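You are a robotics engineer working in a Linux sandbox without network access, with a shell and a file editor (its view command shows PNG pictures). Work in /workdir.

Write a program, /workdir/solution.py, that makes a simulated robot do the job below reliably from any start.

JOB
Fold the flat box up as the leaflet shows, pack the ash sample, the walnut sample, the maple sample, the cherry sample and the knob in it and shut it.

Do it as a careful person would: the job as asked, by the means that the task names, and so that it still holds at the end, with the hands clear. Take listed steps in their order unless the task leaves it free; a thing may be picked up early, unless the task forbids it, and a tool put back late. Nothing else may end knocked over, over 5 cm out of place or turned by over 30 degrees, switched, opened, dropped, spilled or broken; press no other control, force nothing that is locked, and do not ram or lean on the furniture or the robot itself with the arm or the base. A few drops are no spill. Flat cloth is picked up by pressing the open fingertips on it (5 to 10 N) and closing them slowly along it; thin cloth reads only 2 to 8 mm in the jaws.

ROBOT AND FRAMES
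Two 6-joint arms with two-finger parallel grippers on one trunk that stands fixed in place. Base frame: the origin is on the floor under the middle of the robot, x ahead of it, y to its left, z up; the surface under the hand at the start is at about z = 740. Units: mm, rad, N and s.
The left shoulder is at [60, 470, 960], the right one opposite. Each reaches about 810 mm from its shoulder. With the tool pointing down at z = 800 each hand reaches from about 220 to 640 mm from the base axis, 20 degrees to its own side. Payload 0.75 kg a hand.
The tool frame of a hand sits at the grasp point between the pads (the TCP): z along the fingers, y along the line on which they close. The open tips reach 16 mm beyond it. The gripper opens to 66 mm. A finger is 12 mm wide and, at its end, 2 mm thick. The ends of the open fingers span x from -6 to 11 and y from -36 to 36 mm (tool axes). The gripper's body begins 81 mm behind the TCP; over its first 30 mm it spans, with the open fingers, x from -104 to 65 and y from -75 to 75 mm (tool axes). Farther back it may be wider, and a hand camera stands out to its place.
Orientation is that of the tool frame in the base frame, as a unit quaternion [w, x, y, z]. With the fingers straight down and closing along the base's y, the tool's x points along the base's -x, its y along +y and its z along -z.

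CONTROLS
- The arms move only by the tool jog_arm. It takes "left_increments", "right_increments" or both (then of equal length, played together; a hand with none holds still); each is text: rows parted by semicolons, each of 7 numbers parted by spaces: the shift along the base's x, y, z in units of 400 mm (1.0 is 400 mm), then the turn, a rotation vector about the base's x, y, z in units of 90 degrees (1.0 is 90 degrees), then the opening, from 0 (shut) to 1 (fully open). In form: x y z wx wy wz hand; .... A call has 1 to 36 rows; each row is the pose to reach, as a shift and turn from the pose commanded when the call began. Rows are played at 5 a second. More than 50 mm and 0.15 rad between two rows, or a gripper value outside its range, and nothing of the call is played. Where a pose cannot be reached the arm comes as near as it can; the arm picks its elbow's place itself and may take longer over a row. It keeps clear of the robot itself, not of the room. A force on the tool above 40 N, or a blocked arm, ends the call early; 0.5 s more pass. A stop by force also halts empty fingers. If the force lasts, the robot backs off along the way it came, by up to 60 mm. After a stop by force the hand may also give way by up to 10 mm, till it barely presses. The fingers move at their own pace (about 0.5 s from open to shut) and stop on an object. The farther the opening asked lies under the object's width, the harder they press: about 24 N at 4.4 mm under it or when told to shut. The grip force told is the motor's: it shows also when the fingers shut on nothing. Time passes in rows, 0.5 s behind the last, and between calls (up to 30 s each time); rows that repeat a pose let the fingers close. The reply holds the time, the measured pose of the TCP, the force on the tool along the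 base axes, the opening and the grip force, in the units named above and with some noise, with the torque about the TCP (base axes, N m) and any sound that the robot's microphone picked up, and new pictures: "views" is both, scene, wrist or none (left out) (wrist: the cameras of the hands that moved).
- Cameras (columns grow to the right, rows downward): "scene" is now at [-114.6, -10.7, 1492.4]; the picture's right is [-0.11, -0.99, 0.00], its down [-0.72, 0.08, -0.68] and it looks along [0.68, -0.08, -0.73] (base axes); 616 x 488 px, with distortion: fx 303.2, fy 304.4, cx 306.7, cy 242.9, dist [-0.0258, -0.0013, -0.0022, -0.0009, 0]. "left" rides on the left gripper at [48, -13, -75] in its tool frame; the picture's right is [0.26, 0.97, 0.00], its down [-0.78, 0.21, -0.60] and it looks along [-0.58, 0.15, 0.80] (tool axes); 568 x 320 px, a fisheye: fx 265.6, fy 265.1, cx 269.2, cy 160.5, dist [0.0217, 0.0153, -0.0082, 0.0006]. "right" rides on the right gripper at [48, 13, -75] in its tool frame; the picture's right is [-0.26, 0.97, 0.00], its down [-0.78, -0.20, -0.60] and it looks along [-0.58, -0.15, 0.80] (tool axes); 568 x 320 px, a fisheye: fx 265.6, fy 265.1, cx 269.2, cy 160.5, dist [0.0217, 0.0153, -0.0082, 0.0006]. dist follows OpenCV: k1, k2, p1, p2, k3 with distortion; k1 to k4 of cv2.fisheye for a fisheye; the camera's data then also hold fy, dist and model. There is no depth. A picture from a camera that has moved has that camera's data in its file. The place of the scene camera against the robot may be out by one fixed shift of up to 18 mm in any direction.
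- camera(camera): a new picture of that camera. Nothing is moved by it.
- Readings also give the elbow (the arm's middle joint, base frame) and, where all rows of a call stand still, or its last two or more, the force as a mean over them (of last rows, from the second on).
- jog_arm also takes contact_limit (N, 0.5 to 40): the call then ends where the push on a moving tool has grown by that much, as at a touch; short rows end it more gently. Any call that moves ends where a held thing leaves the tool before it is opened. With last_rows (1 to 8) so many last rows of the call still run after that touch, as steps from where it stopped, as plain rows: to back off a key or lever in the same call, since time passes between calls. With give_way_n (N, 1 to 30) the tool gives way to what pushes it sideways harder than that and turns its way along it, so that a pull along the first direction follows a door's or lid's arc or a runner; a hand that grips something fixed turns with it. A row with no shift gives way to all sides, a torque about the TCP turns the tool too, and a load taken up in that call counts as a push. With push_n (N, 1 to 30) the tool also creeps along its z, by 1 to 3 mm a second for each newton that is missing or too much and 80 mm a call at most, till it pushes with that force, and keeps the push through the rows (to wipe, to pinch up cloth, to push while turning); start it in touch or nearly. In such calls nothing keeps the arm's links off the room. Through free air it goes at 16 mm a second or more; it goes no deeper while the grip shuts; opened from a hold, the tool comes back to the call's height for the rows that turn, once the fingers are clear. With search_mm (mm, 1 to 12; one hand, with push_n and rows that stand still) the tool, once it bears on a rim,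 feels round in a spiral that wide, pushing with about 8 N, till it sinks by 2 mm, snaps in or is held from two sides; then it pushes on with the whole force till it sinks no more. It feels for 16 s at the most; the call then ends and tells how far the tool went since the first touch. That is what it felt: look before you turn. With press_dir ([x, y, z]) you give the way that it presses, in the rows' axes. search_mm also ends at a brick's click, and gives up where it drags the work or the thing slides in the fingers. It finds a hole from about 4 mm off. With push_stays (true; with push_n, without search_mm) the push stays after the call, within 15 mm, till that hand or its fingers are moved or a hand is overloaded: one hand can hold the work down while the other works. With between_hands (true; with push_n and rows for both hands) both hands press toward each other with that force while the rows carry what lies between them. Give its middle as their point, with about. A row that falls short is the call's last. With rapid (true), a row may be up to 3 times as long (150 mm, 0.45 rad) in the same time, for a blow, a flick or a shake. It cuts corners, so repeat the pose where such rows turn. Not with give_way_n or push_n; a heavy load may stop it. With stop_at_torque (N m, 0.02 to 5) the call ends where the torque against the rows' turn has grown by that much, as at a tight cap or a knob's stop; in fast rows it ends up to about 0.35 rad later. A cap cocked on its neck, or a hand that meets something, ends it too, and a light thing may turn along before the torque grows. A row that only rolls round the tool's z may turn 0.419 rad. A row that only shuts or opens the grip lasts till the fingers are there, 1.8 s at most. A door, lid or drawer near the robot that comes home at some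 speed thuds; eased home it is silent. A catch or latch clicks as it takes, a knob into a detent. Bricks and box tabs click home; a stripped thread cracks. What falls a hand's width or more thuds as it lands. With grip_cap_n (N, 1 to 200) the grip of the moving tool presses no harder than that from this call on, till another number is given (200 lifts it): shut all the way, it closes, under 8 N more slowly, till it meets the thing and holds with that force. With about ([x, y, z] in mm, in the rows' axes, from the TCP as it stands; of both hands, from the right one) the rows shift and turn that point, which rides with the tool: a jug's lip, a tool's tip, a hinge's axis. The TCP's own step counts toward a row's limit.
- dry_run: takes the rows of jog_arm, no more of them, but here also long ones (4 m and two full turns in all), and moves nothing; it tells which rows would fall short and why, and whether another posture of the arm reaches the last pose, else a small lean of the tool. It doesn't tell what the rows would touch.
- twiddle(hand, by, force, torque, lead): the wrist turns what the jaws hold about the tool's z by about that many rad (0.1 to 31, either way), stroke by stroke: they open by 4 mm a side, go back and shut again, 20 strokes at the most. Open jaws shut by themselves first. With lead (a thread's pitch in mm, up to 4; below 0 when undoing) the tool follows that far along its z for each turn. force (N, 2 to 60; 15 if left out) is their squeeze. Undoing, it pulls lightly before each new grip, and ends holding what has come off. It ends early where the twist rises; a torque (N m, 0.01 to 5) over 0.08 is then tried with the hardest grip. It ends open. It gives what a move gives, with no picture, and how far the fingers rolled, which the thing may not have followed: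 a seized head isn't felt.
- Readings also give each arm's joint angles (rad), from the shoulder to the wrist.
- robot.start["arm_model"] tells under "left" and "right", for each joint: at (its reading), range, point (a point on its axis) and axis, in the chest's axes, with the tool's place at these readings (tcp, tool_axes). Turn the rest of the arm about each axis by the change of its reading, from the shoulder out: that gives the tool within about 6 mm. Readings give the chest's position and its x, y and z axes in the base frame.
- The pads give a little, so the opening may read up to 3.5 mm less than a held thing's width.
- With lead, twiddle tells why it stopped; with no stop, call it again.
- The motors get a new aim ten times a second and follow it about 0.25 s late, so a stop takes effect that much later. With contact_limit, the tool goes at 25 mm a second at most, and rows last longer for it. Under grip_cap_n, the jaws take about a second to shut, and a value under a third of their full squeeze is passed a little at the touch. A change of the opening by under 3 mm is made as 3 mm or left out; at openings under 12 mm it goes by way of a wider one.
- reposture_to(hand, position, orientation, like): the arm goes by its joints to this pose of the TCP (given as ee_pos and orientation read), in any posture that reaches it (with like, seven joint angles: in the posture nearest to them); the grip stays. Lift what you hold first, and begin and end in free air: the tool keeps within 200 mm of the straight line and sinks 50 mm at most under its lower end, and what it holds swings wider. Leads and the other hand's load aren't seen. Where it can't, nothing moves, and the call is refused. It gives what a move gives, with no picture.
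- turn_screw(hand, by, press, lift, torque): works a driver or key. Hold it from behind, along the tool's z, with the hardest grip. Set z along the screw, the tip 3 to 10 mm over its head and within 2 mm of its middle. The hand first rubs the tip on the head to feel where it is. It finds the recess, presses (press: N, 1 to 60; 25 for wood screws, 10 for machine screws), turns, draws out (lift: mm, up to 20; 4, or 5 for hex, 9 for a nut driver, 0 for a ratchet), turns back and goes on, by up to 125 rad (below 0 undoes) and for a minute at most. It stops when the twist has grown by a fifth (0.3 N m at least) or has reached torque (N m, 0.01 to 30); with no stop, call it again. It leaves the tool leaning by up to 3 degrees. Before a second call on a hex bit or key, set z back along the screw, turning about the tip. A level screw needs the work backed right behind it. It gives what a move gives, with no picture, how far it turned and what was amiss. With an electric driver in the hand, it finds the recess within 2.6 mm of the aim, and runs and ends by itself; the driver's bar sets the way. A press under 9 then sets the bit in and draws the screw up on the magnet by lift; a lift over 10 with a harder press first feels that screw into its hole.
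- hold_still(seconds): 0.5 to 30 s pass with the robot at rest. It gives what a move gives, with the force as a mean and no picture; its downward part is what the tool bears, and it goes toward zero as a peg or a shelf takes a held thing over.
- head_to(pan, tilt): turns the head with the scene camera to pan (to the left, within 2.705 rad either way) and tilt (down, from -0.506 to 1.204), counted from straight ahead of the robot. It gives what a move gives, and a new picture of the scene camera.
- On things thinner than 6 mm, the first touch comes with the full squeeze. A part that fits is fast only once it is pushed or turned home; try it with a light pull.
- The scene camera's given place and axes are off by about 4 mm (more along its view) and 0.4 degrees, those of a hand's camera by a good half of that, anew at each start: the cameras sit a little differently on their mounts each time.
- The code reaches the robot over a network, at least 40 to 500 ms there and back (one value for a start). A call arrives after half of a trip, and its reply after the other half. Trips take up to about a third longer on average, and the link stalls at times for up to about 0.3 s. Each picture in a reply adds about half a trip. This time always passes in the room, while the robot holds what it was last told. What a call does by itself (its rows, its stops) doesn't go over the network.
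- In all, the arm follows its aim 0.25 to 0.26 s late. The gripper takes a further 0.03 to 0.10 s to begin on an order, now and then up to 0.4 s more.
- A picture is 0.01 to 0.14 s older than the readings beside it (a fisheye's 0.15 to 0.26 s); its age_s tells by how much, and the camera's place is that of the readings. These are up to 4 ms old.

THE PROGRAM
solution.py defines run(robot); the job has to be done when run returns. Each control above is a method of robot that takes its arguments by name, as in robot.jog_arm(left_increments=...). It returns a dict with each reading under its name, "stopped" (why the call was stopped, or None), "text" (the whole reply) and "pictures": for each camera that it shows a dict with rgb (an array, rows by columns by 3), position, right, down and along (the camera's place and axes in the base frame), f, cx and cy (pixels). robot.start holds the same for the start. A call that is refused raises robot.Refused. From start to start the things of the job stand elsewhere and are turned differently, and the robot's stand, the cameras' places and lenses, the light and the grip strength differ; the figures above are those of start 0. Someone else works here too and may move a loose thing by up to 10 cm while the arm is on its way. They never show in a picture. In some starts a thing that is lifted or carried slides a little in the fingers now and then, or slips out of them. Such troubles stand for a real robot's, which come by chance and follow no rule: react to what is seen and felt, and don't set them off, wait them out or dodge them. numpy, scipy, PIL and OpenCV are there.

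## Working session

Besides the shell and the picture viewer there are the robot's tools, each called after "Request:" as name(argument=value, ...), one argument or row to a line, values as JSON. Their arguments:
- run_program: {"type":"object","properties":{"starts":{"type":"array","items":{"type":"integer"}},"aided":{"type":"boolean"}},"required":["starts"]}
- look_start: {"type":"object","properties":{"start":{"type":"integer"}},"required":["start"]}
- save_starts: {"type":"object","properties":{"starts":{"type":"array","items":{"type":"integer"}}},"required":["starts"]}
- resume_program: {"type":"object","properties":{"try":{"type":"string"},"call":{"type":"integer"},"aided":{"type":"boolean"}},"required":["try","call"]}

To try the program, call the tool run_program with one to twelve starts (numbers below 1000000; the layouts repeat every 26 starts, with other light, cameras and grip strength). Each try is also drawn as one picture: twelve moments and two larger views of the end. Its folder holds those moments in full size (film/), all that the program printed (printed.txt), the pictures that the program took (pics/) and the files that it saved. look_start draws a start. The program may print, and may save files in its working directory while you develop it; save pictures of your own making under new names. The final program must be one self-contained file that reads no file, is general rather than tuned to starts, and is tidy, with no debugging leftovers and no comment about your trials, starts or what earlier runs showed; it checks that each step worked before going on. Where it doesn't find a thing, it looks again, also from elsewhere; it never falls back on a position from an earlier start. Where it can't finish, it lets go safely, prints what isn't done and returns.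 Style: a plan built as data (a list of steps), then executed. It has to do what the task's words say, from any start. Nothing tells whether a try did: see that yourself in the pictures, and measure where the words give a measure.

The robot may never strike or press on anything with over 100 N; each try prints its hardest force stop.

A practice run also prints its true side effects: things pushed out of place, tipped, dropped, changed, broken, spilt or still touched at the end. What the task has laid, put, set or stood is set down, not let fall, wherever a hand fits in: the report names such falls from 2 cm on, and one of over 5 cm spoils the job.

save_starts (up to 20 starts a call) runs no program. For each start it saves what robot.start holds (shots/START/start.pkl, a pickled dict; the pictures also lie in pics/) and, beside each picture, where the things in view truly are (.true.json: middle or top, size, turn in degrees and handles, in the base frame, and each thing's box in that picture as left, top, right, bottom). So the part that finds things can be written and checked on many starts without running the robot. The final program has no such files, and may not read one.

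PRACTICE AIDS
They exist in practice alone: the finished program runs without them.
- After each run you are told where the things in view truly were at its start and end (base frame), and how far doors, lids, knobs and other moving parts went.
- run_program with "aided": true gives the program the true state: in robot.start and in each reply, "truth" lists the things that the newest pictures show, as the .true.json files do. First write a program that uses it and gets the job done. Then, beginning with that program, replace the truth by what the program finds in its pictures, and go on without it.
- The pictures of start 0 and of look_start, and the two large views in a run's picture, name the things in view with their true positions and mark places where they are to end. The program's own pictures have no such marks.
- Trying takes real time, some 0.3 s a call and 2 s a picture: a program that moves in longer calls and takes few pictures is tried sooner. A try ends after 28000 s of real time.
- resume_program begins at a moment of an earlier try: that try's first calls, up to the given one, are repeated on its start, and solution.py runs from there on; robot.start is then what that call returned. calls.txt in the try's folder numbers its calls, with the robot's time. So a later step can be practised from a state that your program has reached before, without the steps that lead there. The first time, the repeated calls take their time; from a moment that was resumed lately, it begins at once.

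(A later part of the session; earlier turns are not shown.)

```bash
cd /workdir && ls && cat build.sh && wc -l src/* && cat src/p1.py
```

```text
boxm.py
build.sh
calib.pkl
cals.py
clr.py
dev.py
dry.py
e1.py
e10.py
e11.py
e12.py
e13.py
e14.py
e15.py
e16.py
e2.py
e3.py
e4.py
e5.py
e6.py
e7.py
e8.py
e9.py
errm.py
errm2.py
fine.py
fold.py
fr.py
kin.py
lib0.py
lib1.py
lib2.py
mk.sh
mkcal.py
mkr.py
mont.py
off.py
outl.py
ov.py
parts.py
pics
rc.py
runs
shots
solution.py
src
start0
stf.py
t1.py
top.py
tv1.py
x.py
#!/bin/sh
cd /workdir; cat src/p1.py src/p2.py src/p3.py src/p4.py "$@" > solution.py
  222 src/p1.py
  264 src/p2.py
  255 src/p3.py
    0 src/p4.py
  741 total
"""Fold a flat mailer box, pack four wood samples and a knob in it, and shut it.

The program finds the blank, calibrates both arms against its outline, clears a place to work,
and then runs PLAN. Card springs back, so every crease that has to stand is bent well past its
angle. Each step looks first, checks its result, and is tried again after a setback.

Lengths are in mm, forces in N, joint angles in rad and all other angles in degrees. The box has
its own axes: u across it, away from the robot, and v from the lid toward the front wall.
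"""
import re
from collections import namedtuple

import cv2
import numpy as np
from scipy.spatial import cKDTree
from scipy.spatial.transform import Rotation

X, Y, Z = np.eye(3)
NO_FORCE = np.zeros(3)
TABLE = 740.0


class Setback(Exception):
    """A step did not go as planned."""


# ---------------------------------------------------------------- geometry

def sin(angle):
    return np.sin(np.radians(angle))


def cos(angle):
    return np.cos(np.radians(angle))


def heading(v):
    return np.degrees(np.arctan2(v[1], v[0]))


def wrap(angle, period=360):
    return (angle + period / 2) % period - period / 2


def norm(v):
    return np.linalg.norm(v, axis=-1)


def unit(v):
    return v / np.maximum(norm(v), 1e-9)[..., None]


def spin(vector):
    """The matrix of a rotation vector in rad."""
    return cv2.Rodrigues(np.array(vector, float))[0]


def about(axis, angle):
    return spin(axis * np.radians(angle))


def turn(end, start):
    """The rotation vector that takes one orientation to another."""
    return Rotation.from_matrix(end @ start.T).as_rotvec()


def frame(fingers, closing):
    """The tool's axes from the way its fingers point and the line on which they close."""
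    z = unit(fingers)
    y = unit(closing - z * (closing @ z))
    return np.column_stack([np.cross(y, z), y, z])


def pointing(azimuth, tilt=0, roll=0):
    """A tool whose fingers point toward an azimuth, tilted from straight down."""
    return about(Z, azimuth) @ about(Y, 180 - tilt) @ about(Z, roll)


def leaning(closing, side, tilt, toe=0, roll=1):
    """A tool that leans to one side; toe turns its tips toward the closing direction."""
    z = -Z * cos(tilt) - side * sin(tilt)
    return frame(z * cos(toe) + closing * sin(toe), roll * (closing * cos(toe) - z * sin(toe)))


# ---------------------------------------------------------------- the things

def mirrored(half):
    return half + [(-u, v) for u, v in half[::-1]]


def box_layout():
    """Each panel of the blank: its parent, a point on its crease, its outward way, its outline."""
    panels = {
        "base": (None, None, None, mirrored([(91.5, 91.5), (91.5, -91.5)])),
        "front wall": ("base", (0, 91.5), (0, 1), mirrored([(90, 142.5), (90, 91.5)])),
        "wall top": ("front wall", (0, 142.5), (0, 1), mirrored([(89, 150), (89, 142.5)])),
        "inner wall": ("wall top", (0, 150), (0, 1), mirrored([(86.1, 198.5), (88.5, 150)])),
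        "back wall": ("base", (0, -91.5), (0, -1), mirrored([(90, -91.5), (90, -142.8)])),
        "lid": ("back wall", (0, -142.8), (0, -1), mirrored([(87, -142.8), (87, -316)])),
        "flap": ("lid", (0, -316), (0, -1), mirrored([(81.5, -316), (70, -357.8)]))}
    side = [(91.5, 88.3), (142.5, 88.3), (142.5, -88.3), (91.5, -88.3)]
    ear = [(95.5, 88.3), (95.5, 147.8), (130.4, 147.8), (140.5, 127.5), (140.5, 88.3)]
    wing = [(87, -147.2), (104.4, -157.3), (116.6, -172.1), (129.3, -196.2), (129.3, -292.2),
            (87, -314.5)]
    tab = [(33, 198.5), (33, 201.5), (67, 201.5), (67, 198.5)]
    for name, s in (("near", -1), ("far", 1)):
        panels[f"{name} side"] = ("base", (91.5 * s, 0), (s, 0), np.multiply(side, (s, 1)))
        panels[f"{name} wing"] = ("lid", (87 * s, 0), (s, 0), np.multiply(wing, (s, 1)))
        panels[f"{name} tab"] = ("inner wall", (0, 198.5), (0, 1), np.multiply(tab, (s, 1)))
        for end, t in (("front", 1), ("back", -1)):
            panels[f"{name} {end} ear"] = (f"{name} side", (0, 88.3 * t), (0, t),
                                           np.multiply(ear, (s, t)))
    return panels


PANELS = box_layout()


class Prism:
    """A convex outline with a thickness, with points along its rims and over its top."""

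    def __init__(self, outline, thickness, spacing):
        corners = np.array(outline, float)
        sides = np.roll(corners, -1, axis=0) - corners
        normals = unit(sides[:, ::-1] * [1, -1])
        normals *= np.sign(((corners - corners.mean(0)) * normals).sum(1))[:, None]
        half = thickness / 2
        self.normals = np.vstack([np.c_[normals, np.zeros(len(corners))], Z, -Z])
        self.offsets = np.r_[(corners * normals).sum(1), half, half]
        rim = [(*(corner + side * (k + 0.5) / n), z, *unit(side), 0)
               for corner, side in zip(corners, sides)
               for n in [max(1, int(norm(side) / spacing))] for k in range(n) for z in (half, -half)]
        self.rim, self.along = np.hsplit(np.array(rim), 2)
        axes = [np.arange(lo + spacing / 2, hi, spacing * 2) for lo, hi in
                zip(corners.min(0), corners.max(0))]
        grid = np.array([(u, v, half) for u in axes[0] for v in axes[1]]).reshape(-1, 3)
        self.top = grid[(grid @ self.normals[:-2].T < self.offsets[:-2]).all(1)]

    def hit(self, origin, rays):
        """Which rays, in the prism's own axes, pass through it."""
        slope = rays @ self.normals.T + 1e-12
        depth = (self.offsets - self.normals @ origin) / slope
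        entry = np.where(slope < 0, depth, 0).max(1)
        return np.maximum(entry, 0) < np.where(slope > 0, depth, np.inf).min(1)


class Body:
    """Prisms that lie on the table at a pose: x, y and yaw."""
    warmth = 0.11

    def __init__(self, name, prisms):
        self.name, self.prisms = name, prisms
        self.pose, self.angles, self.floor = np.zeros(3), {}, TABLE

    @property
    def axes(self):
        return about(Z, self.pose[2])

    def at(self, u, v, height=0):
        return np.array([*self.pose[:2], self.floor]) + self.axes @ [u, v, height]

    def local(self, point):
        return (point - self.at(0, 0)) @ self.axes

    def hit(self, origin, rays, names=None):
        hit = np.zeros(len(rays), bool)
        for name, (axes, shift) in self.places().items():
            if names is None or name in names:
                hit |= self.prisms[name].hit((origin - shift) @ axes, rays @ axes)
        return hit

    def rims(self):
        """Points along all rims, and the way each rim runs there."""
        placed = [(self.prisms[name], *place) for name, place in self.places().items()]
        return (np.vstack([shift + prism.rim @ axes.T for prism, axes, shift in placed]),
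                np.vstack([prism.along @ axes.T for prism, axes, shift in placed]))

    def surface(self):
        return np.vstack([shift + self.prisms[name].top @ axes.T
                          for name, (axes, shift) in self.places().items()])


class Box(Body):
    def __init__(self):
        super().__init__("box", {name: Prism(panel[3], 3, 6) for name, panel in PANELS.items()})
        self.angles = dict.fromkeys(PANELS, 0.0)

    def places(self):
        places = {"base": (self.axes, self.at(0, 0, 1.5))}
        for name, (parent, crease, outward, _) in PANELS.items():
            if parent:
                axes, shift = places[parent]
                fold = about(np.array([outward[1], -outward[0], 0.0]), self.angles[name])
                crease = np.array([*crease, 0.0])
                places[name] = (axes @ fold, shift + axes @ (crease - fold @ crease))
        return places

    def swept(self, angle):
        """The way from the back crease along a panel that has been raised by this angle."""
        return -self.axes[:, 1] * cos(angle) + Z * sin(angle)

    def on_lid(self, back, lid, distance):
        """The point of the lid at a distance from its crease, for given angles of both creases."""
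        return self.at(0, -91.5, 1.5) + 51.3 * self.swept(back) + distance * self.swept(back + lid)


class Thing(Body):
    """A sample or the knob. Its u axis is its long way; the fingers close across that."""
    warmth = 0.05

    def __init__(self, name, length, width, height):
        self.length, self.width, self.height = length, width, height
        self.round = length == width
        outline = mirrored([(length / 2, width / 2), (length / 2, -width / 2)])
        if self.round:
            outline = [(width / 2 * cos(a), width / 2 * sin(a)) for a in range(0, 360, 15)]
        super().__init__(name, {name: Prism(outline, height, 3)})

    def places(self):
        return {self.name: (self.axes, self.at(0, 0, self.height / 2))}
```

```bash
cd /workdir && cat src/p2.py
```

```text
# ---------------------------------------------------------------- the arms

SIDE = {"left": 1, "right": -1}
LOWEST = np.array([-3.054, -1.815, 0.035, -3.054, -1.832, -3.054])
HIGHEST = np.array([3.054, 1.221, 3.106, 3.054, 2.199, 3.054])
UPPER_ARM, FOREARM, HAND = np.array([59.5, 0, 300]), 300.0, 199.8
TIP = np.array([2.5, 0, 16])
STIFFNESS = np.array([65, 265, 227, 15, 72, 10])        # of the joints, N m / rad
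LAG = np.array([5.5, 11, 7.5, 3, 2, 4.5]) / 1000        # behind a command, from friction
SAG = np.array([0, -17, -9, 0, -3, 0]) / 1000           # command that offsets the arm's weight
FULL_GAP = 66

# How far off the readings may be: joint offsets, a shift and a turn in the base frame, and the
# shift and turn of the hand's camera on its mount.
ARM_DOUBT = np.repeat([0.02, 0.04, 8, 0.012, 2.5, 0.004], 3)


def shoulder(name):
    return np.array([60, 470 * SIDE[name], 960.0])


def forward(name, q):
    """The TCP and the tool's axes at joint angles q."""
    s = -SIDE[name]
    axes = spin(Z * s * q[0]) @ spin(Y * q[1])
    elbow = shoulder(name) + axes @ UPPER_ARM
    axes = axes @ spin(Y * q[2])
    wrist = elbow + axes[:, 2] * FOREARM
    axes = axes @ spin(Z * s * q[3]) @ spin(Y * q[4]) @ spin(Z * s * q[5])
    return wrist + axes[:, 2] * HAND, axes


def inverse(name, tcp, axes):
    """Joint angles for a pose, with the wrist bent down; None beyond the arm's reach."""
    s = -SIDE[name]
    w = tcp - HAND * axes[:, 2] - shoulder(name)
    upper, offset = norm(UPPER_ARM), np.arctan2(UPPER_ARM[0], UPPER_ARM[2])
    c = (w @ w - upper ** 2 - FOREARM ** 2) / (2 * upper * FOREARM)
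    if abs(c) > 1:
        return None
    waist, bend = np.arctan2(w[1], w[0]), np.arccos(c)
    lift = (np.arctan2(norm(w[:2]), w[2]) - offset
            - np.arctan2(FOREARM * np.sin(bend), upper + FOREARM * c))
    m = (spin(Z * waist) @ spin(Y * (lift + bend + offset))).T @ axes
    return np.array([s * waist, lift, bend + offset, s * np.arctan2(m[1, 2], m[0, 2]),
                     np.arccos(np.clip(m[2, 2], -1, 1)), s * np.arctan2(m[2, 1], -m[2, 0])])


def true_pose(name, q, errors):
    tcp, axes = forward(name, q + errors[:6])
    return tcp + errors[6:9], spin(errors[9:12]) @ axes


def jacobian(place, q):
    return np.array([place(q + step) - place(q) for step in np.eye(6) * 1e-4]).T * 1e4


def block(*spans):
    """Points on the faces of a block."""
    ticks = [np.linspace(lo, hi, int(np.ceil((hi - lo) / 12)) + 1) for lo, hi in spans]
    points = np.array(np.meshgrid(*ticks)).reshape(3, -1).T
    return points[np.any([np.isin(points[:, i], spans[i]) for i in range(3)], axis=0)]


GRIPPER = np.vstack([block((-25, 25), (-75, 75), (-119, -72)),
                     block((25, 65), (-30, 30), (-105, -72)),
                     block((-104, -25), (-28, 28), (-150, -100)),
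                     block((-35, 35), (-35, 35), (-200, -119))])
FINGER = np.array([(x, y, 16 - d) for d in (0, 4, 9, 16, 24, 34, 46, 60, 74, 88)
                   for x in np.linspace(-2.5 - min(d, 50) * 0.49, 7.5 + min(d, 60) * 0.22, 3)
                   for y in (0, 2 + min(d, 50) * 0.49)])

Row = namedtuple("Row", "tcp axes gap q")


class Hand:
    """Queues rows for one arm. Its targets are true places of the fingertips: between them
    (finger 0), or at the inner face of one finger (1 or -1, along the tool's y)."""

    def __init__(self, name, reply):
        self.name, self.errors = name, np.zeros(18)
        self.rows, self.sag, self.lag = [], SAG.copy(), np.zeros(6)
        self.read(reply)
        self.q, self.gap, self.force = self.measured, self.width, NO_FORCE
        self.command = forward(name, self.q)

    def read(self, reply):
        q = np.delete(np.array(reply[f"{self.name}_joint angles"]), 2)
        miss = reply[f"{self.name}_ee_pos"] - forward(self.name, q)[0]
        self.measured = q + np.linalg.pinv(jacobian(lambda a: forward(self.name, a)[0], q)) @ miss
        self.width = reply[f"{self.name}_finger_gap"]

    def pose(self, q, finger=0, gap=0):
        tcp, axes = true_pose(self.name, q, self.errors)
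        return tcp + axes @ (TIP + Y * finger * gap / 2), axes

    def aim(self, finger=0):
        return self.pose(self.q, finger, self.gap)

    def now(self, finger=0):
        return self.pose(self.measured, finger, self.width)[0]

    def push(self):
        """The force that the fingertips exert, judged by how far they trail their aim."""
        moves = jacobian(lambda q: self.pose(q)[0], self.q)
        compliance = moves @ (moves / STIFFNESS).T / 1000
        return self.force + np.linalg.solve(compliance, self.aim()[0] - self.now())

    def solve(self, point, axes, finger=0, gap=0):
        tcp = point - axes @ (TIP + Y * finger * gap / 2) - self.errors[6:9]
        q = inverse(self.name, tcp, spin(-self.errors[9:12]) @ axes)
        if q is None or ((q - self.errors[:6] - LOWEST) * (HIGHEST - q + self.errors[:6]) < 0).any():
            raise Setback(f"the {self.name} hand cannot reach {point.round()}")
        return q - self.errors[:6]

    def reaches(self, point, axes):
        """Whether the arm takes this pose with room to spare."""
        try:
            q = self.solve(point, axes)
        except Setback:
            return False
        return q[1] < 1.15 and q[2] > 0.5 and 0.25 < q[4] < 2.1 and np.abs(q[[3, 5]]).max() < 2.9

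    def outline(self, q, gap):
        """Points on the gripper, and points along the middle of the arm's links."""
        tcp, axes = true_pose(self.name, q, self.errors)
        finger = FINGER + Y * gap / 2
        root = shoulder(self.name)
        elbow = root + spin(-Z * SIDE[self.name] * q[0]) @ spin(Y * q[1]) @ UPPER_ARM
        links = np.vstack([np.linspace(tcp - HAND * axes[:, 2], elbow, 16),
                           np.linspace(elbow, root, 10)])
        return tcp + np.vstack([finger, finger * [1, -1, 1], GRIPPER]) @ axes.T, links

    def queue(self, q, gap, force, finger=0):
        """One row, commanded so far beyond q that the soft joints exert the force there."""
        self.lag = np.clip(self.lag + (q - self.q) / 0.002, -1, 1)
        self.q, self.gap, self.force = q, gap, force
        command = q + self.sag + LAG * self.lag
        if force.any():
            command += force @ jacobian(lambda a: self.pose(a, finger, gap)[0], q) / STIFFNESS / 1000
        self.rows.append(Row(*forward(self.name, command), gap, q))

    def line(self, point=None, axes=None, gap=None, force=None, finger=0, step=8, rows=1):
        """Straight to a pose, gap and force; what is left out stays as it is."""
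        (point0, axes0), gap0, force0 = self.aim(finger), self.gap, self.force
        shift = np.zeros(3) if point is None else point - point0
        twist = np.zeros(3) if axes is None else turn(axes, axes0)
        gap, force = gap0 if gap is None else gap, force0 if force is None else force
        rows = int(np.ceil(max(rows, norm(shift) / step, norm(twist) * 100 / min(step, 12))))
        for t in np.arange(1, rows + 1) / rows:
            opening = gap0 + (gap - gap0) * t
            q = self.solve(point0 + shift * t, spin(twist * t) @ axes0, finger, opening)
            self.queue(q, opening, force0 + (force - force0) * t, finger)

    def by(self, shift, **how):
        self.line(self.aim()[0] + shift, **how)

    def swing(self, point, axes, gap=None, finger=0):
        """By the joints to a pose."""
        gap = self.gap if gap is None else gap
        self.sweep(self.solve(point, axes, finger, gap), gap)

    def sweep(self, q, gap):
        start = self.q
        poses = [forward(self.name, a) for a in np.linspace(start, q, 11)]
        rows = max(max(norm(a[0] - b[0]) / 4, norm(turn(a[1], b[1])) / 0.0125)
                   for a, b in zip(poses, poses[1:]))
        for a in np.linspace(start, q, int(max(rows, np.abs(q - start).max() / 0.2)) + 2)[1:]:
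            self.queue(a, gap, NO_FORCE)


class Rig:
    """Plays the queued rows of both hands and keeps track of what has been commanded."""

    def __init__(self, robot):
        self.robot = robot
        self.left, self.right = self.hands = [Hand(name, robot.start) for name in SIDE]
        self.clicks = 0

    def take(self, reply):
        for hand in self.hands:
            hand.read(reply)
        self.clicks += sum(line.count("click") for line in reply["text"].splitlines()
                           if line.startswith("heard"))

    def room(self, rows):
        """The distance between the two arms."""
        (a, links_a), (b, links_b) = [hand.outline(row.q, row.gap)
                                      for hand, row in zip(self.hands, rows)]
        a, links_a = cKDTree(a), cKDTree(links_a)
        return min(a.query(b)[0].min(), a.query(links_b)[0].min() - 40,
                   links_a.query(b)[0].min() - 40, links_a.query(links_b)[0].min() - 80)

    def play(self, hold=1, settle=False, **options):
        """With settle, the hands end in free air, and learn how far they rest off their aim."""
        moving = [hand for hand in self.hands if hand.rows]
        queues = [hand.rows or [Row(*hand.command, hand.gap, hand.q)] for hand in self.hands]
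        count = max(len(queue) for queue in queues) + hold
        todo = [[queue[min(k, len(queue) - 1)] for queue in queues] for k in range(count)]
        for hand in moving:
            hand.rows = []
        if min(self.room(rows) for rows in todo[::-3]) < 2:
            raise Setback("the arms would meet")
        named = moving
        while todo:
            todo = self.divided(todo)
            part, todo = todo[:36], todo[36:]
            reply = self.send(part, named, options)
            if reply["stopped"]:
                self.yielded()
                if "held thing" not in reply["stopped"]:
                    raise Setback(reply["stopped"])
                row = int(re.search(r"row (\d+)", reply["stopped"] + " row 1").group(1))
                done = min(row, len(part)) - 1
                todo, named = [part[done]] + part[done:] + todo, self.hands
        for hand in moving:
            if norm(hand.aim()[0] - hand.now()) > 45:
                raise Setback(f"the {hand.name} hand did not get where it was sent")
            if settle:
                hand.sag += (hand.q - hand.measured) * [0.8, 0.8, 0.8, 0.4, 0.6, 0.4]

    def divided(self, todo):
        """The same path in rows that are short enough for the robot."""
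        short, before = [], [hand.command for hand in self.hands]
        for rows in todo:
            steps = [(a[0], a[1], b.tcp - a[0], turn(b.axes, a[1]), b) for a, b in zip(before, rows)]
            n = int(max(max(norm(step[2]) / 48, norm(step[3]) / 0.145) for step in steps)) + 1
            short += [[row._replace(tcp=tcp + shift * k / n, axes=spin(twist * k / n) @ axes)
                       for tcp, axes, shift, twist, row in steps] for k in range(1, n + 1)]
            before = rows
        return short

    def send(self, part, named, options):
        increments = {}
        for hand, rows in zip(self.hands, zip(*part)):
            if hand in named:
                tcp, axes = hand.command
                table = [[*(row.tcp - tcp) / 400, *turn(row.axes, axes) / (np.pi / 2),
                          np.clip(row.gap / FULL_GAP, 0, 1)] for row in rows]
                increments[f"{hand.name}_increments"] = "; ".join(
                    " ".join(f"{value:.5f}" for value in line) for line in table)
                hand.command = rows[-1][:2]
        reply = self.robot.jog_arm(**increments, **options)
        self.take(reply)
        return reply

    def yielded(self):
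        """A stop leaves both arms commanded to where they were, and those in the air sink a little."""
        for hand in self.hands:
            sunk = np.minimum(hand.sag + LAG, 0) * [0, 1, 1, 0, 0, 0] * (hand.force[2] > -8)
            hand.command = forward(hand.name, hand.measured + sunk)

    def home(self):
        """Both arms by their joints to poses clear of the table, which fixes their commands anew."""
        for hand in self.hands:
            tcp, axes = np.array([330, 330 * SIDE[hand.name], 1050.0]), pointing(0)
            q = inverse(hand.name, tcp, axes)
            self.take(self.robot.reposture_to(
                hand=hand.name, position=tcp.tolist(), like=np.insert(q, 2, 0).tolist(),
                orientation=np.roll(Rotation.from_matrix(axes).as_quat(), 1).tolist()))
            hand.rows, hand.sag, hand.force = [], SAG.copy(), NO_FORCE
            hand.command, hand.q = (tcp, axes), q - SAG
```

```bash
cd /workdir && cat src/p3.py
```

```text
# ---------------------------------------------------------------- seeing

SCENE_DOUBT = np.repeat([10, 0.007], 3)     # shift and turn of the scene camera


class View:
    """A picture, balanced so that the table is white, with the place of its camera."""

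    def __init__(self, picture, hand=None, errors=None):
        self.lens, self.hand = picture, hand
        self.errors = hand.errors if hand else errors
        self.told = (np.array(picture["position"], float),
                     np.column_stack([picture[axis] for axis in ("right", "down", "along")]))
        if hand:
            self.q = hand.measured
            tcp, axes = forward(hand.name, self.q)
            self.told = (self.told[0] - tcp) @ axes, axes.T @ self.told[1]
        self.slack = np.zeros(6)
        self.slack_doubt = np.repeat([0.8, 0.003] if hand else [1.2, 0.0005], 3)
        self.place()
        self.balance(cv2.GaussianBlur(picture["rgb"].astype(np.float32), (0, 0), 0.7))

    def place(self):
        """Works out the camera's pose from the known errors, and this picture's own slack."""
        errors, (eye, axes) = self.errors, self.told
        eye, axes = eye + errors[-6:-3], spin(errors[-3:]) @ axes
        if self.hand:
            tcp, tool = true_pose(self.hand.name, self.q, errors)
            eye, axes = tcp + tool @ eye, tool @ axes
        self.eye, self.axes = eye - axes @ self.slack[:3], axes @ spin(-self.slack[3:])

    def balance(self, rgb):
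        pixels = np.mgrid[0:rgb.shape[1]:4, 0:rgb.shape[0]:4].reshape(2, -1).T
        rays = self.rays(pixels)
        x, y, _ = (self.eye + rays * ((TABLE - self.eye[2]) / np.minimum(rays[:, 2:], -1e-3))).T
        colours = rgb[pixels[:, 1], pixels[:, 0]]
        colours = np.vstack([colours[(np.abs(x - 460) < 190) & (np.abs(y + 150) < 500)], [1, 1, 1]])
        level = np.percentile(colours[:, 2], 97)
        white = colours[colours[:, 2] >= 0.76 * level]
        unclipped = white[white.max(1) < 250]
        white = unclipped if len(unclipped) > 30 else white
        self.rgb = rgb / (np.median(white / white[:, 2:], axis=0) * level).astype(np.float32)

    def pixels(self, points):
        """Where points in the camera's own axes show."""
        (x, y, z), k = np.moveaxis(points, -1, 0), self.lens["dist"]
        if self.lens["model"] == "fisheye":
            radius = np.hypot(x, y) + 1e-9
            angle = np.minimum(np.arctan2(radius, z), 1.6)
            scale = angle * np.polyval([*k[3::-1], 1], angle ** 2) / radius
            a, b = x * scale, y * scale
        else:
            x, y = x / np.maximum(z, 1), y / np.maximum(z, 1)
            r2 = x * x + y * y
            scale = 1 + r2 * (k[0] + r2 * k[1])
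            a = x * scale + 2 * k[2] * x * y + k[3] * (r2 + 2 * x * x)
            b = y * scale + 2 * k[3] * x * y + k[2] * (r2 + 2 * y * y)
        return np.stack([a * self.lens["f"] + self.lens["cx"],
                         b * self.lens["fy"] + self.lens["cy"]], axis=-1)

    def project(self, points):
        return self.pixels((points - self.eye) @ self.axes)

    def rays(self, pixels):
        lens = self.lens
        if len(pixels) == 0:
            return np.zeros((0, 3))
        matrix = np.array([[lens["f"], 0, lens["cx"]], [0, lens["fy"], lens["cy"]], [0, 0, 1]])
        undistort = cv2.fisheye.undistortPoints if lens["model"] == "fisheye" else cv2.undistortPoints
        flat = undistort(np.array(pixels, float).reshape(-1, 1, 2), matrix, np.array(lens["dist"]))
        return np.c_[flat[:, 0], np.ones(len(flat))] @ self.axes.T

    def inside(self, pixels, margin=0):
        return ((pixels >= margin) & (pixels < np.array(self.rgb.shape[1::-1]) - 1 - margin)).all(-1)

    def evidence(self, body):
        """A map that is 1 where the body's material shows, -1 on the table, and 0 on the arms."""
        return np.subtract(*classify(self.rgb, body.warmth), dtype=np.float32)

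    def sample(self, image, points):
        pixels = self.project(points)
        inside = self.inside(pixels)
        index = np.rint(pixels * inside[..., None]).astype(int)
        return image[index[..., 1], index[..., 0]] * inside


def classify(rgb, warmth):
    """Which balanced colours are card or wood, and which are the table."""
    red, blue = rgb[..., 0], rgb[..., 2]
    warm = (red - blue) / (red + blue + 0.02)
    return (warm > warmth) & (red > 0.17), (np.abs(warm) < 0.7 * warmth) & (blue > 0.42)


def edges(view, body, reach):
    """Looks for the body's silhouette up to reach pixels from where it should be.

    Returns the rim points that were found, their pixels, the silhouette's normals there, and
    the number of points at which the picture plainly disagrees."""
    points, along = body.rims()
    pixels = view.project(points)
    normals = unit((view.project(points + along) - pixels)[:, ::-1] * [1, -1])
    index = np.nonzero(view.inside(pixels, 4))[0]

    def covered(offset):
        return body.hit(view.eye, view.rays(pixels[index] + normals[index] * offset))

    ahead, behind = covered(0.2), covered(-0.2)
    normals[index[ahead]] *= -1
    index = index[ahead != behind]
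    index = index[~covered(4) & covered(-3)]
    pixels, normals = pixels[index], normals[index]
    if len(index) == 0:
        return index, pixels, normals, 0
    offsets = np.arange(-reach - 3, reach + 3.1, 0.5)
    lines = (pixels[:, None] + normals[:, None] * offsets[:, None]).astype(np.float32)
    colours = cv2.remap(view.rgb, lines[..., 0], lines[..., 1], cv2.INTER_LINEAR)
    material, table = classify(colours, body.warmth)
    tint = colours[..., 0] - colours[..., 2]
    drop = tint[:, 4:-8] - tint[:, 8:-4]
    before, here, after = drop[:, :-2], drop[:, 1:-1], drop[:, 2:]
    valid = (here >= before) & (here > after) & material[:, 2:-12] & table[:, 13:-1]
    best = np.argmax(here * valid / (1 + (offsets[7:-7] / reach) ** 2), axis=1)
    row = np.arange(len(index))
    found = valid[row, best] & (here[row, best] > 0.02)
    bulge = np.minimum(before - 2 * here + after, -1e-9)[row, best]
    shift = offsets[7:-7][best] + 0.25 * (before - after)[row, best] / bulge
    wrong = ~found & (table[:, :6].all(1) | material[:, -6:].all(1))
    return index[found], (pixels + normals * shift[:, None])[found], normals[found], wrong.sum()


def adjust(views, body, unknowns, reaches):
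    """Fits the body's silhouette to the pictures.

    An unknown is an array or dict, a key into it, and how far its value may be off. Returns how
    many points of each picture agree with the result, and how many disagree."""
    start = np.array([store[key] for store, key, _ in unknowns], float)
    doubt = np.concatenate([[u[2] for u in unknowns]] + [view.slack_doubt for view in views])
    count = len(unknowns)

    def in_cameras(found):
        points = body.rims()[0]
        for view in views:
            view.place()
        return np.vstack([(points[f[0]] - view.eye) @ view.axes for view, f in zip(views, found)])

    for reach in reaches:
        found = [edges(view, body, reach if view.hand else min(reach, 2 + reach / 4)) for view in views]
        points = in_cameras(found)
        parts = np.split(np.arange(len(points)), np.cumsum([len(f[0]) for f in found])[:-1])
        miss, slopes = np.zeros(len(points)), np.zeros((len(points), 3))
        matrix = np.zeros((len(points), len(doubt)))
        for k, (view, part, (_, pixels, normals, _)) in enumerate(zip(views, parts, found)):
            across = [((view.pixels(points[part] + step) - pixels) * normals).sum(1)
                      for step in (0, X, Y, Z)]
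            miss[part], slopes[part] = across[0], np.transpose(across[1:] - across[0])
            matrix[part, count + 6 * k:count + 6 * k + 6] = np.c_[
                slopes[part], np.cross(points[part], slopes[part])] * view.slack_doubt
        for k, (store, key, spread) in enumerate(unknowns):
            store[key] += spread / 100
            matrix[:, k] = ((in_cameras(found) - points) * slopes).sum(1) * 100
            store[key] -= spread / 100
        now = np.concatenate([[store[key] for store, key, _ in unknowns] - start]
                             + [view.slack for view in views]) / doubt
        step = np.zeros(len(doubt))
        for scale in np.geomspace(reach / 2, max(0.5, reach / 8), 6):
            weighted = matrix.T / (1 + ((miss + matrix @ step) / scale) ** 2) / (scale + 0.5) ** 2
            step = -np.linalg.solve(weighted @ matrix + np.eye(len(step)), weighted @ miss + now)
        miss, step = miss + matrix @ step, step * doubt
        for (store, key, _), change in zip(unknowns, step):
            store[key] += change
        for view, change in zip(views, step[count:].reshape(-1, 6)):
            view.slack += change
            view.place()
    agree = np.array([(np.abs(miss[part]) < 1.2).sum() for part in parts])
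    return agree, np.array([len(part) + f[3] for part, f in zip(parts, found)]) - agree


def pose_unknowns(body, shift=15, yaw=6):
    return [(body.pose, 0, shift), (body.pose, 1, shift), (body.pose, 2, yaw)]


def search(views, body, spans, step, yaws, hide=()):
    """Moves the body to the pose on a grid that fits the pictures best; returns its score.

    Small things must also have table around them, and what is in hide does not count."""
    points = body.local(body.surface())
    points = points[::len(points) // 200 + 1]
    weights = np.full(len(points), 1 / len(points))
    if isinstance(body, Thing):
        rim = body.local(body.rims()[0])[::6]
        ring = (rim * (1 + 22 / np.array([body.length, body.width, 1]))) * [1, 1, 0] + Z * body.height / 2
        points, weights = np.vstack([points, ring]), np.r_[weights, np.full(len(ring), -1 / len(ring))] / 2
    grid = np.array(np.meshgrid(*[np.arange(lo, hi + 1, step) for lo, hi in spans], body.floor))
    grid = grid.reshape(3, -1).T
    scores = np.zeros((len(yaws), len(grid)))
    for view in views:
        image = view.evidence(body)
        for other in hide:
            pixels = np.argwhere(image > 0)
            image[tuple(pixels[other.hit(view.eye, view.rays(pixels[:, ::-1]))].T)] = -1
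        for score, yaw in zip(scores, yaws):
            score += view.sample(image, grid[:, None] + points @ about(Z, yaw).T) @ weights
    k, n = np.unravel_index(scores.argmax(), scores.shape)
    body.pose[:] = *grid[n, :2], yaws[k]
    return scores[k, n] / len(views)


def around(body, shift):
    return [(value - shift, value + shift) for value in body.pose[:2]]


def align(view, box):
    """Turns an uncalibrated hand camera about its TCP till the blank shows where it should."""
    points = box.surface()[::3]
    image = cv2.GaussianBlur(view.evidence(box), (0, 0), 2)
    rim = box.rims()[0][::4]
    ring = rim + unit(rim - box.at(0, -80, 1.5)) * 20
    ring = ring[~np.any([box.hit(point + Z * 50, -Z[None]) for point in ring], axis=1)]
    tcp = view.hand.pose(view.q)[0]
    best = np.zeros(3)
    for size in (0.035, 0.012):
        twists = best + size * (np.indices((7, 7, 7)).reshape(3, -1).T - 3)
        turns = Rotation.from_rotvec(-twists).as_matrix().transpose(0, 2, 1)
        on, off = [view.sample(image, tcp + (p - tcp) @ turns).mean(1) for p in (points, ring)]
        best = twists[(on - off / 2 - norm(twists) / 5).argmax()]
    view.slack[3:] = -best @ view.axes
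    view.slack[:3] = -np.cross(best, view.eye - tcp) @ view.axes
    view.place()


def hinge_angle(views, box, panel, angles):
    """Of the angles that explain the pictures best, the one nearest to the expected angle."""
    expected = box.angles[panel]
    carried = [panel]
    for name, (parent, *_) in PANELS.items():
        if parent in carried:
            carried.append(name)
    scores = np.zeros(len(angles))
    for view in views:
        image = view.evidence(box)
        image[::2] *= view.hand is None
        stride = 3 if view.hand else 1
        pixels = np.argwhere(image[::stride, ::stride]) * stride
        rays = view.rays(pixels[:, ::-1])
        reach = box.at(0, -80) - view.eye
        near = norm(np.cross(unit(rays), reach)) < 320
        rays, values = rays[near], image[tuple(pixels[near].T)]
        free = ~box.hit(view.eye, rays, set(PANELS) - set(carried))
        for k, box.angles[panel] in enumerate(angles):
            scores[k] += values[free] @ box.hit(view.eye, rays[free], carried)
    good = np.array(angles)[scores >= scores.max() - 0.08 * np.ptp(scores) - 8]
    box.angles[panel] = float(np.clip(expected, good.min(), good.max()))
    return box.angles[panel]
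```

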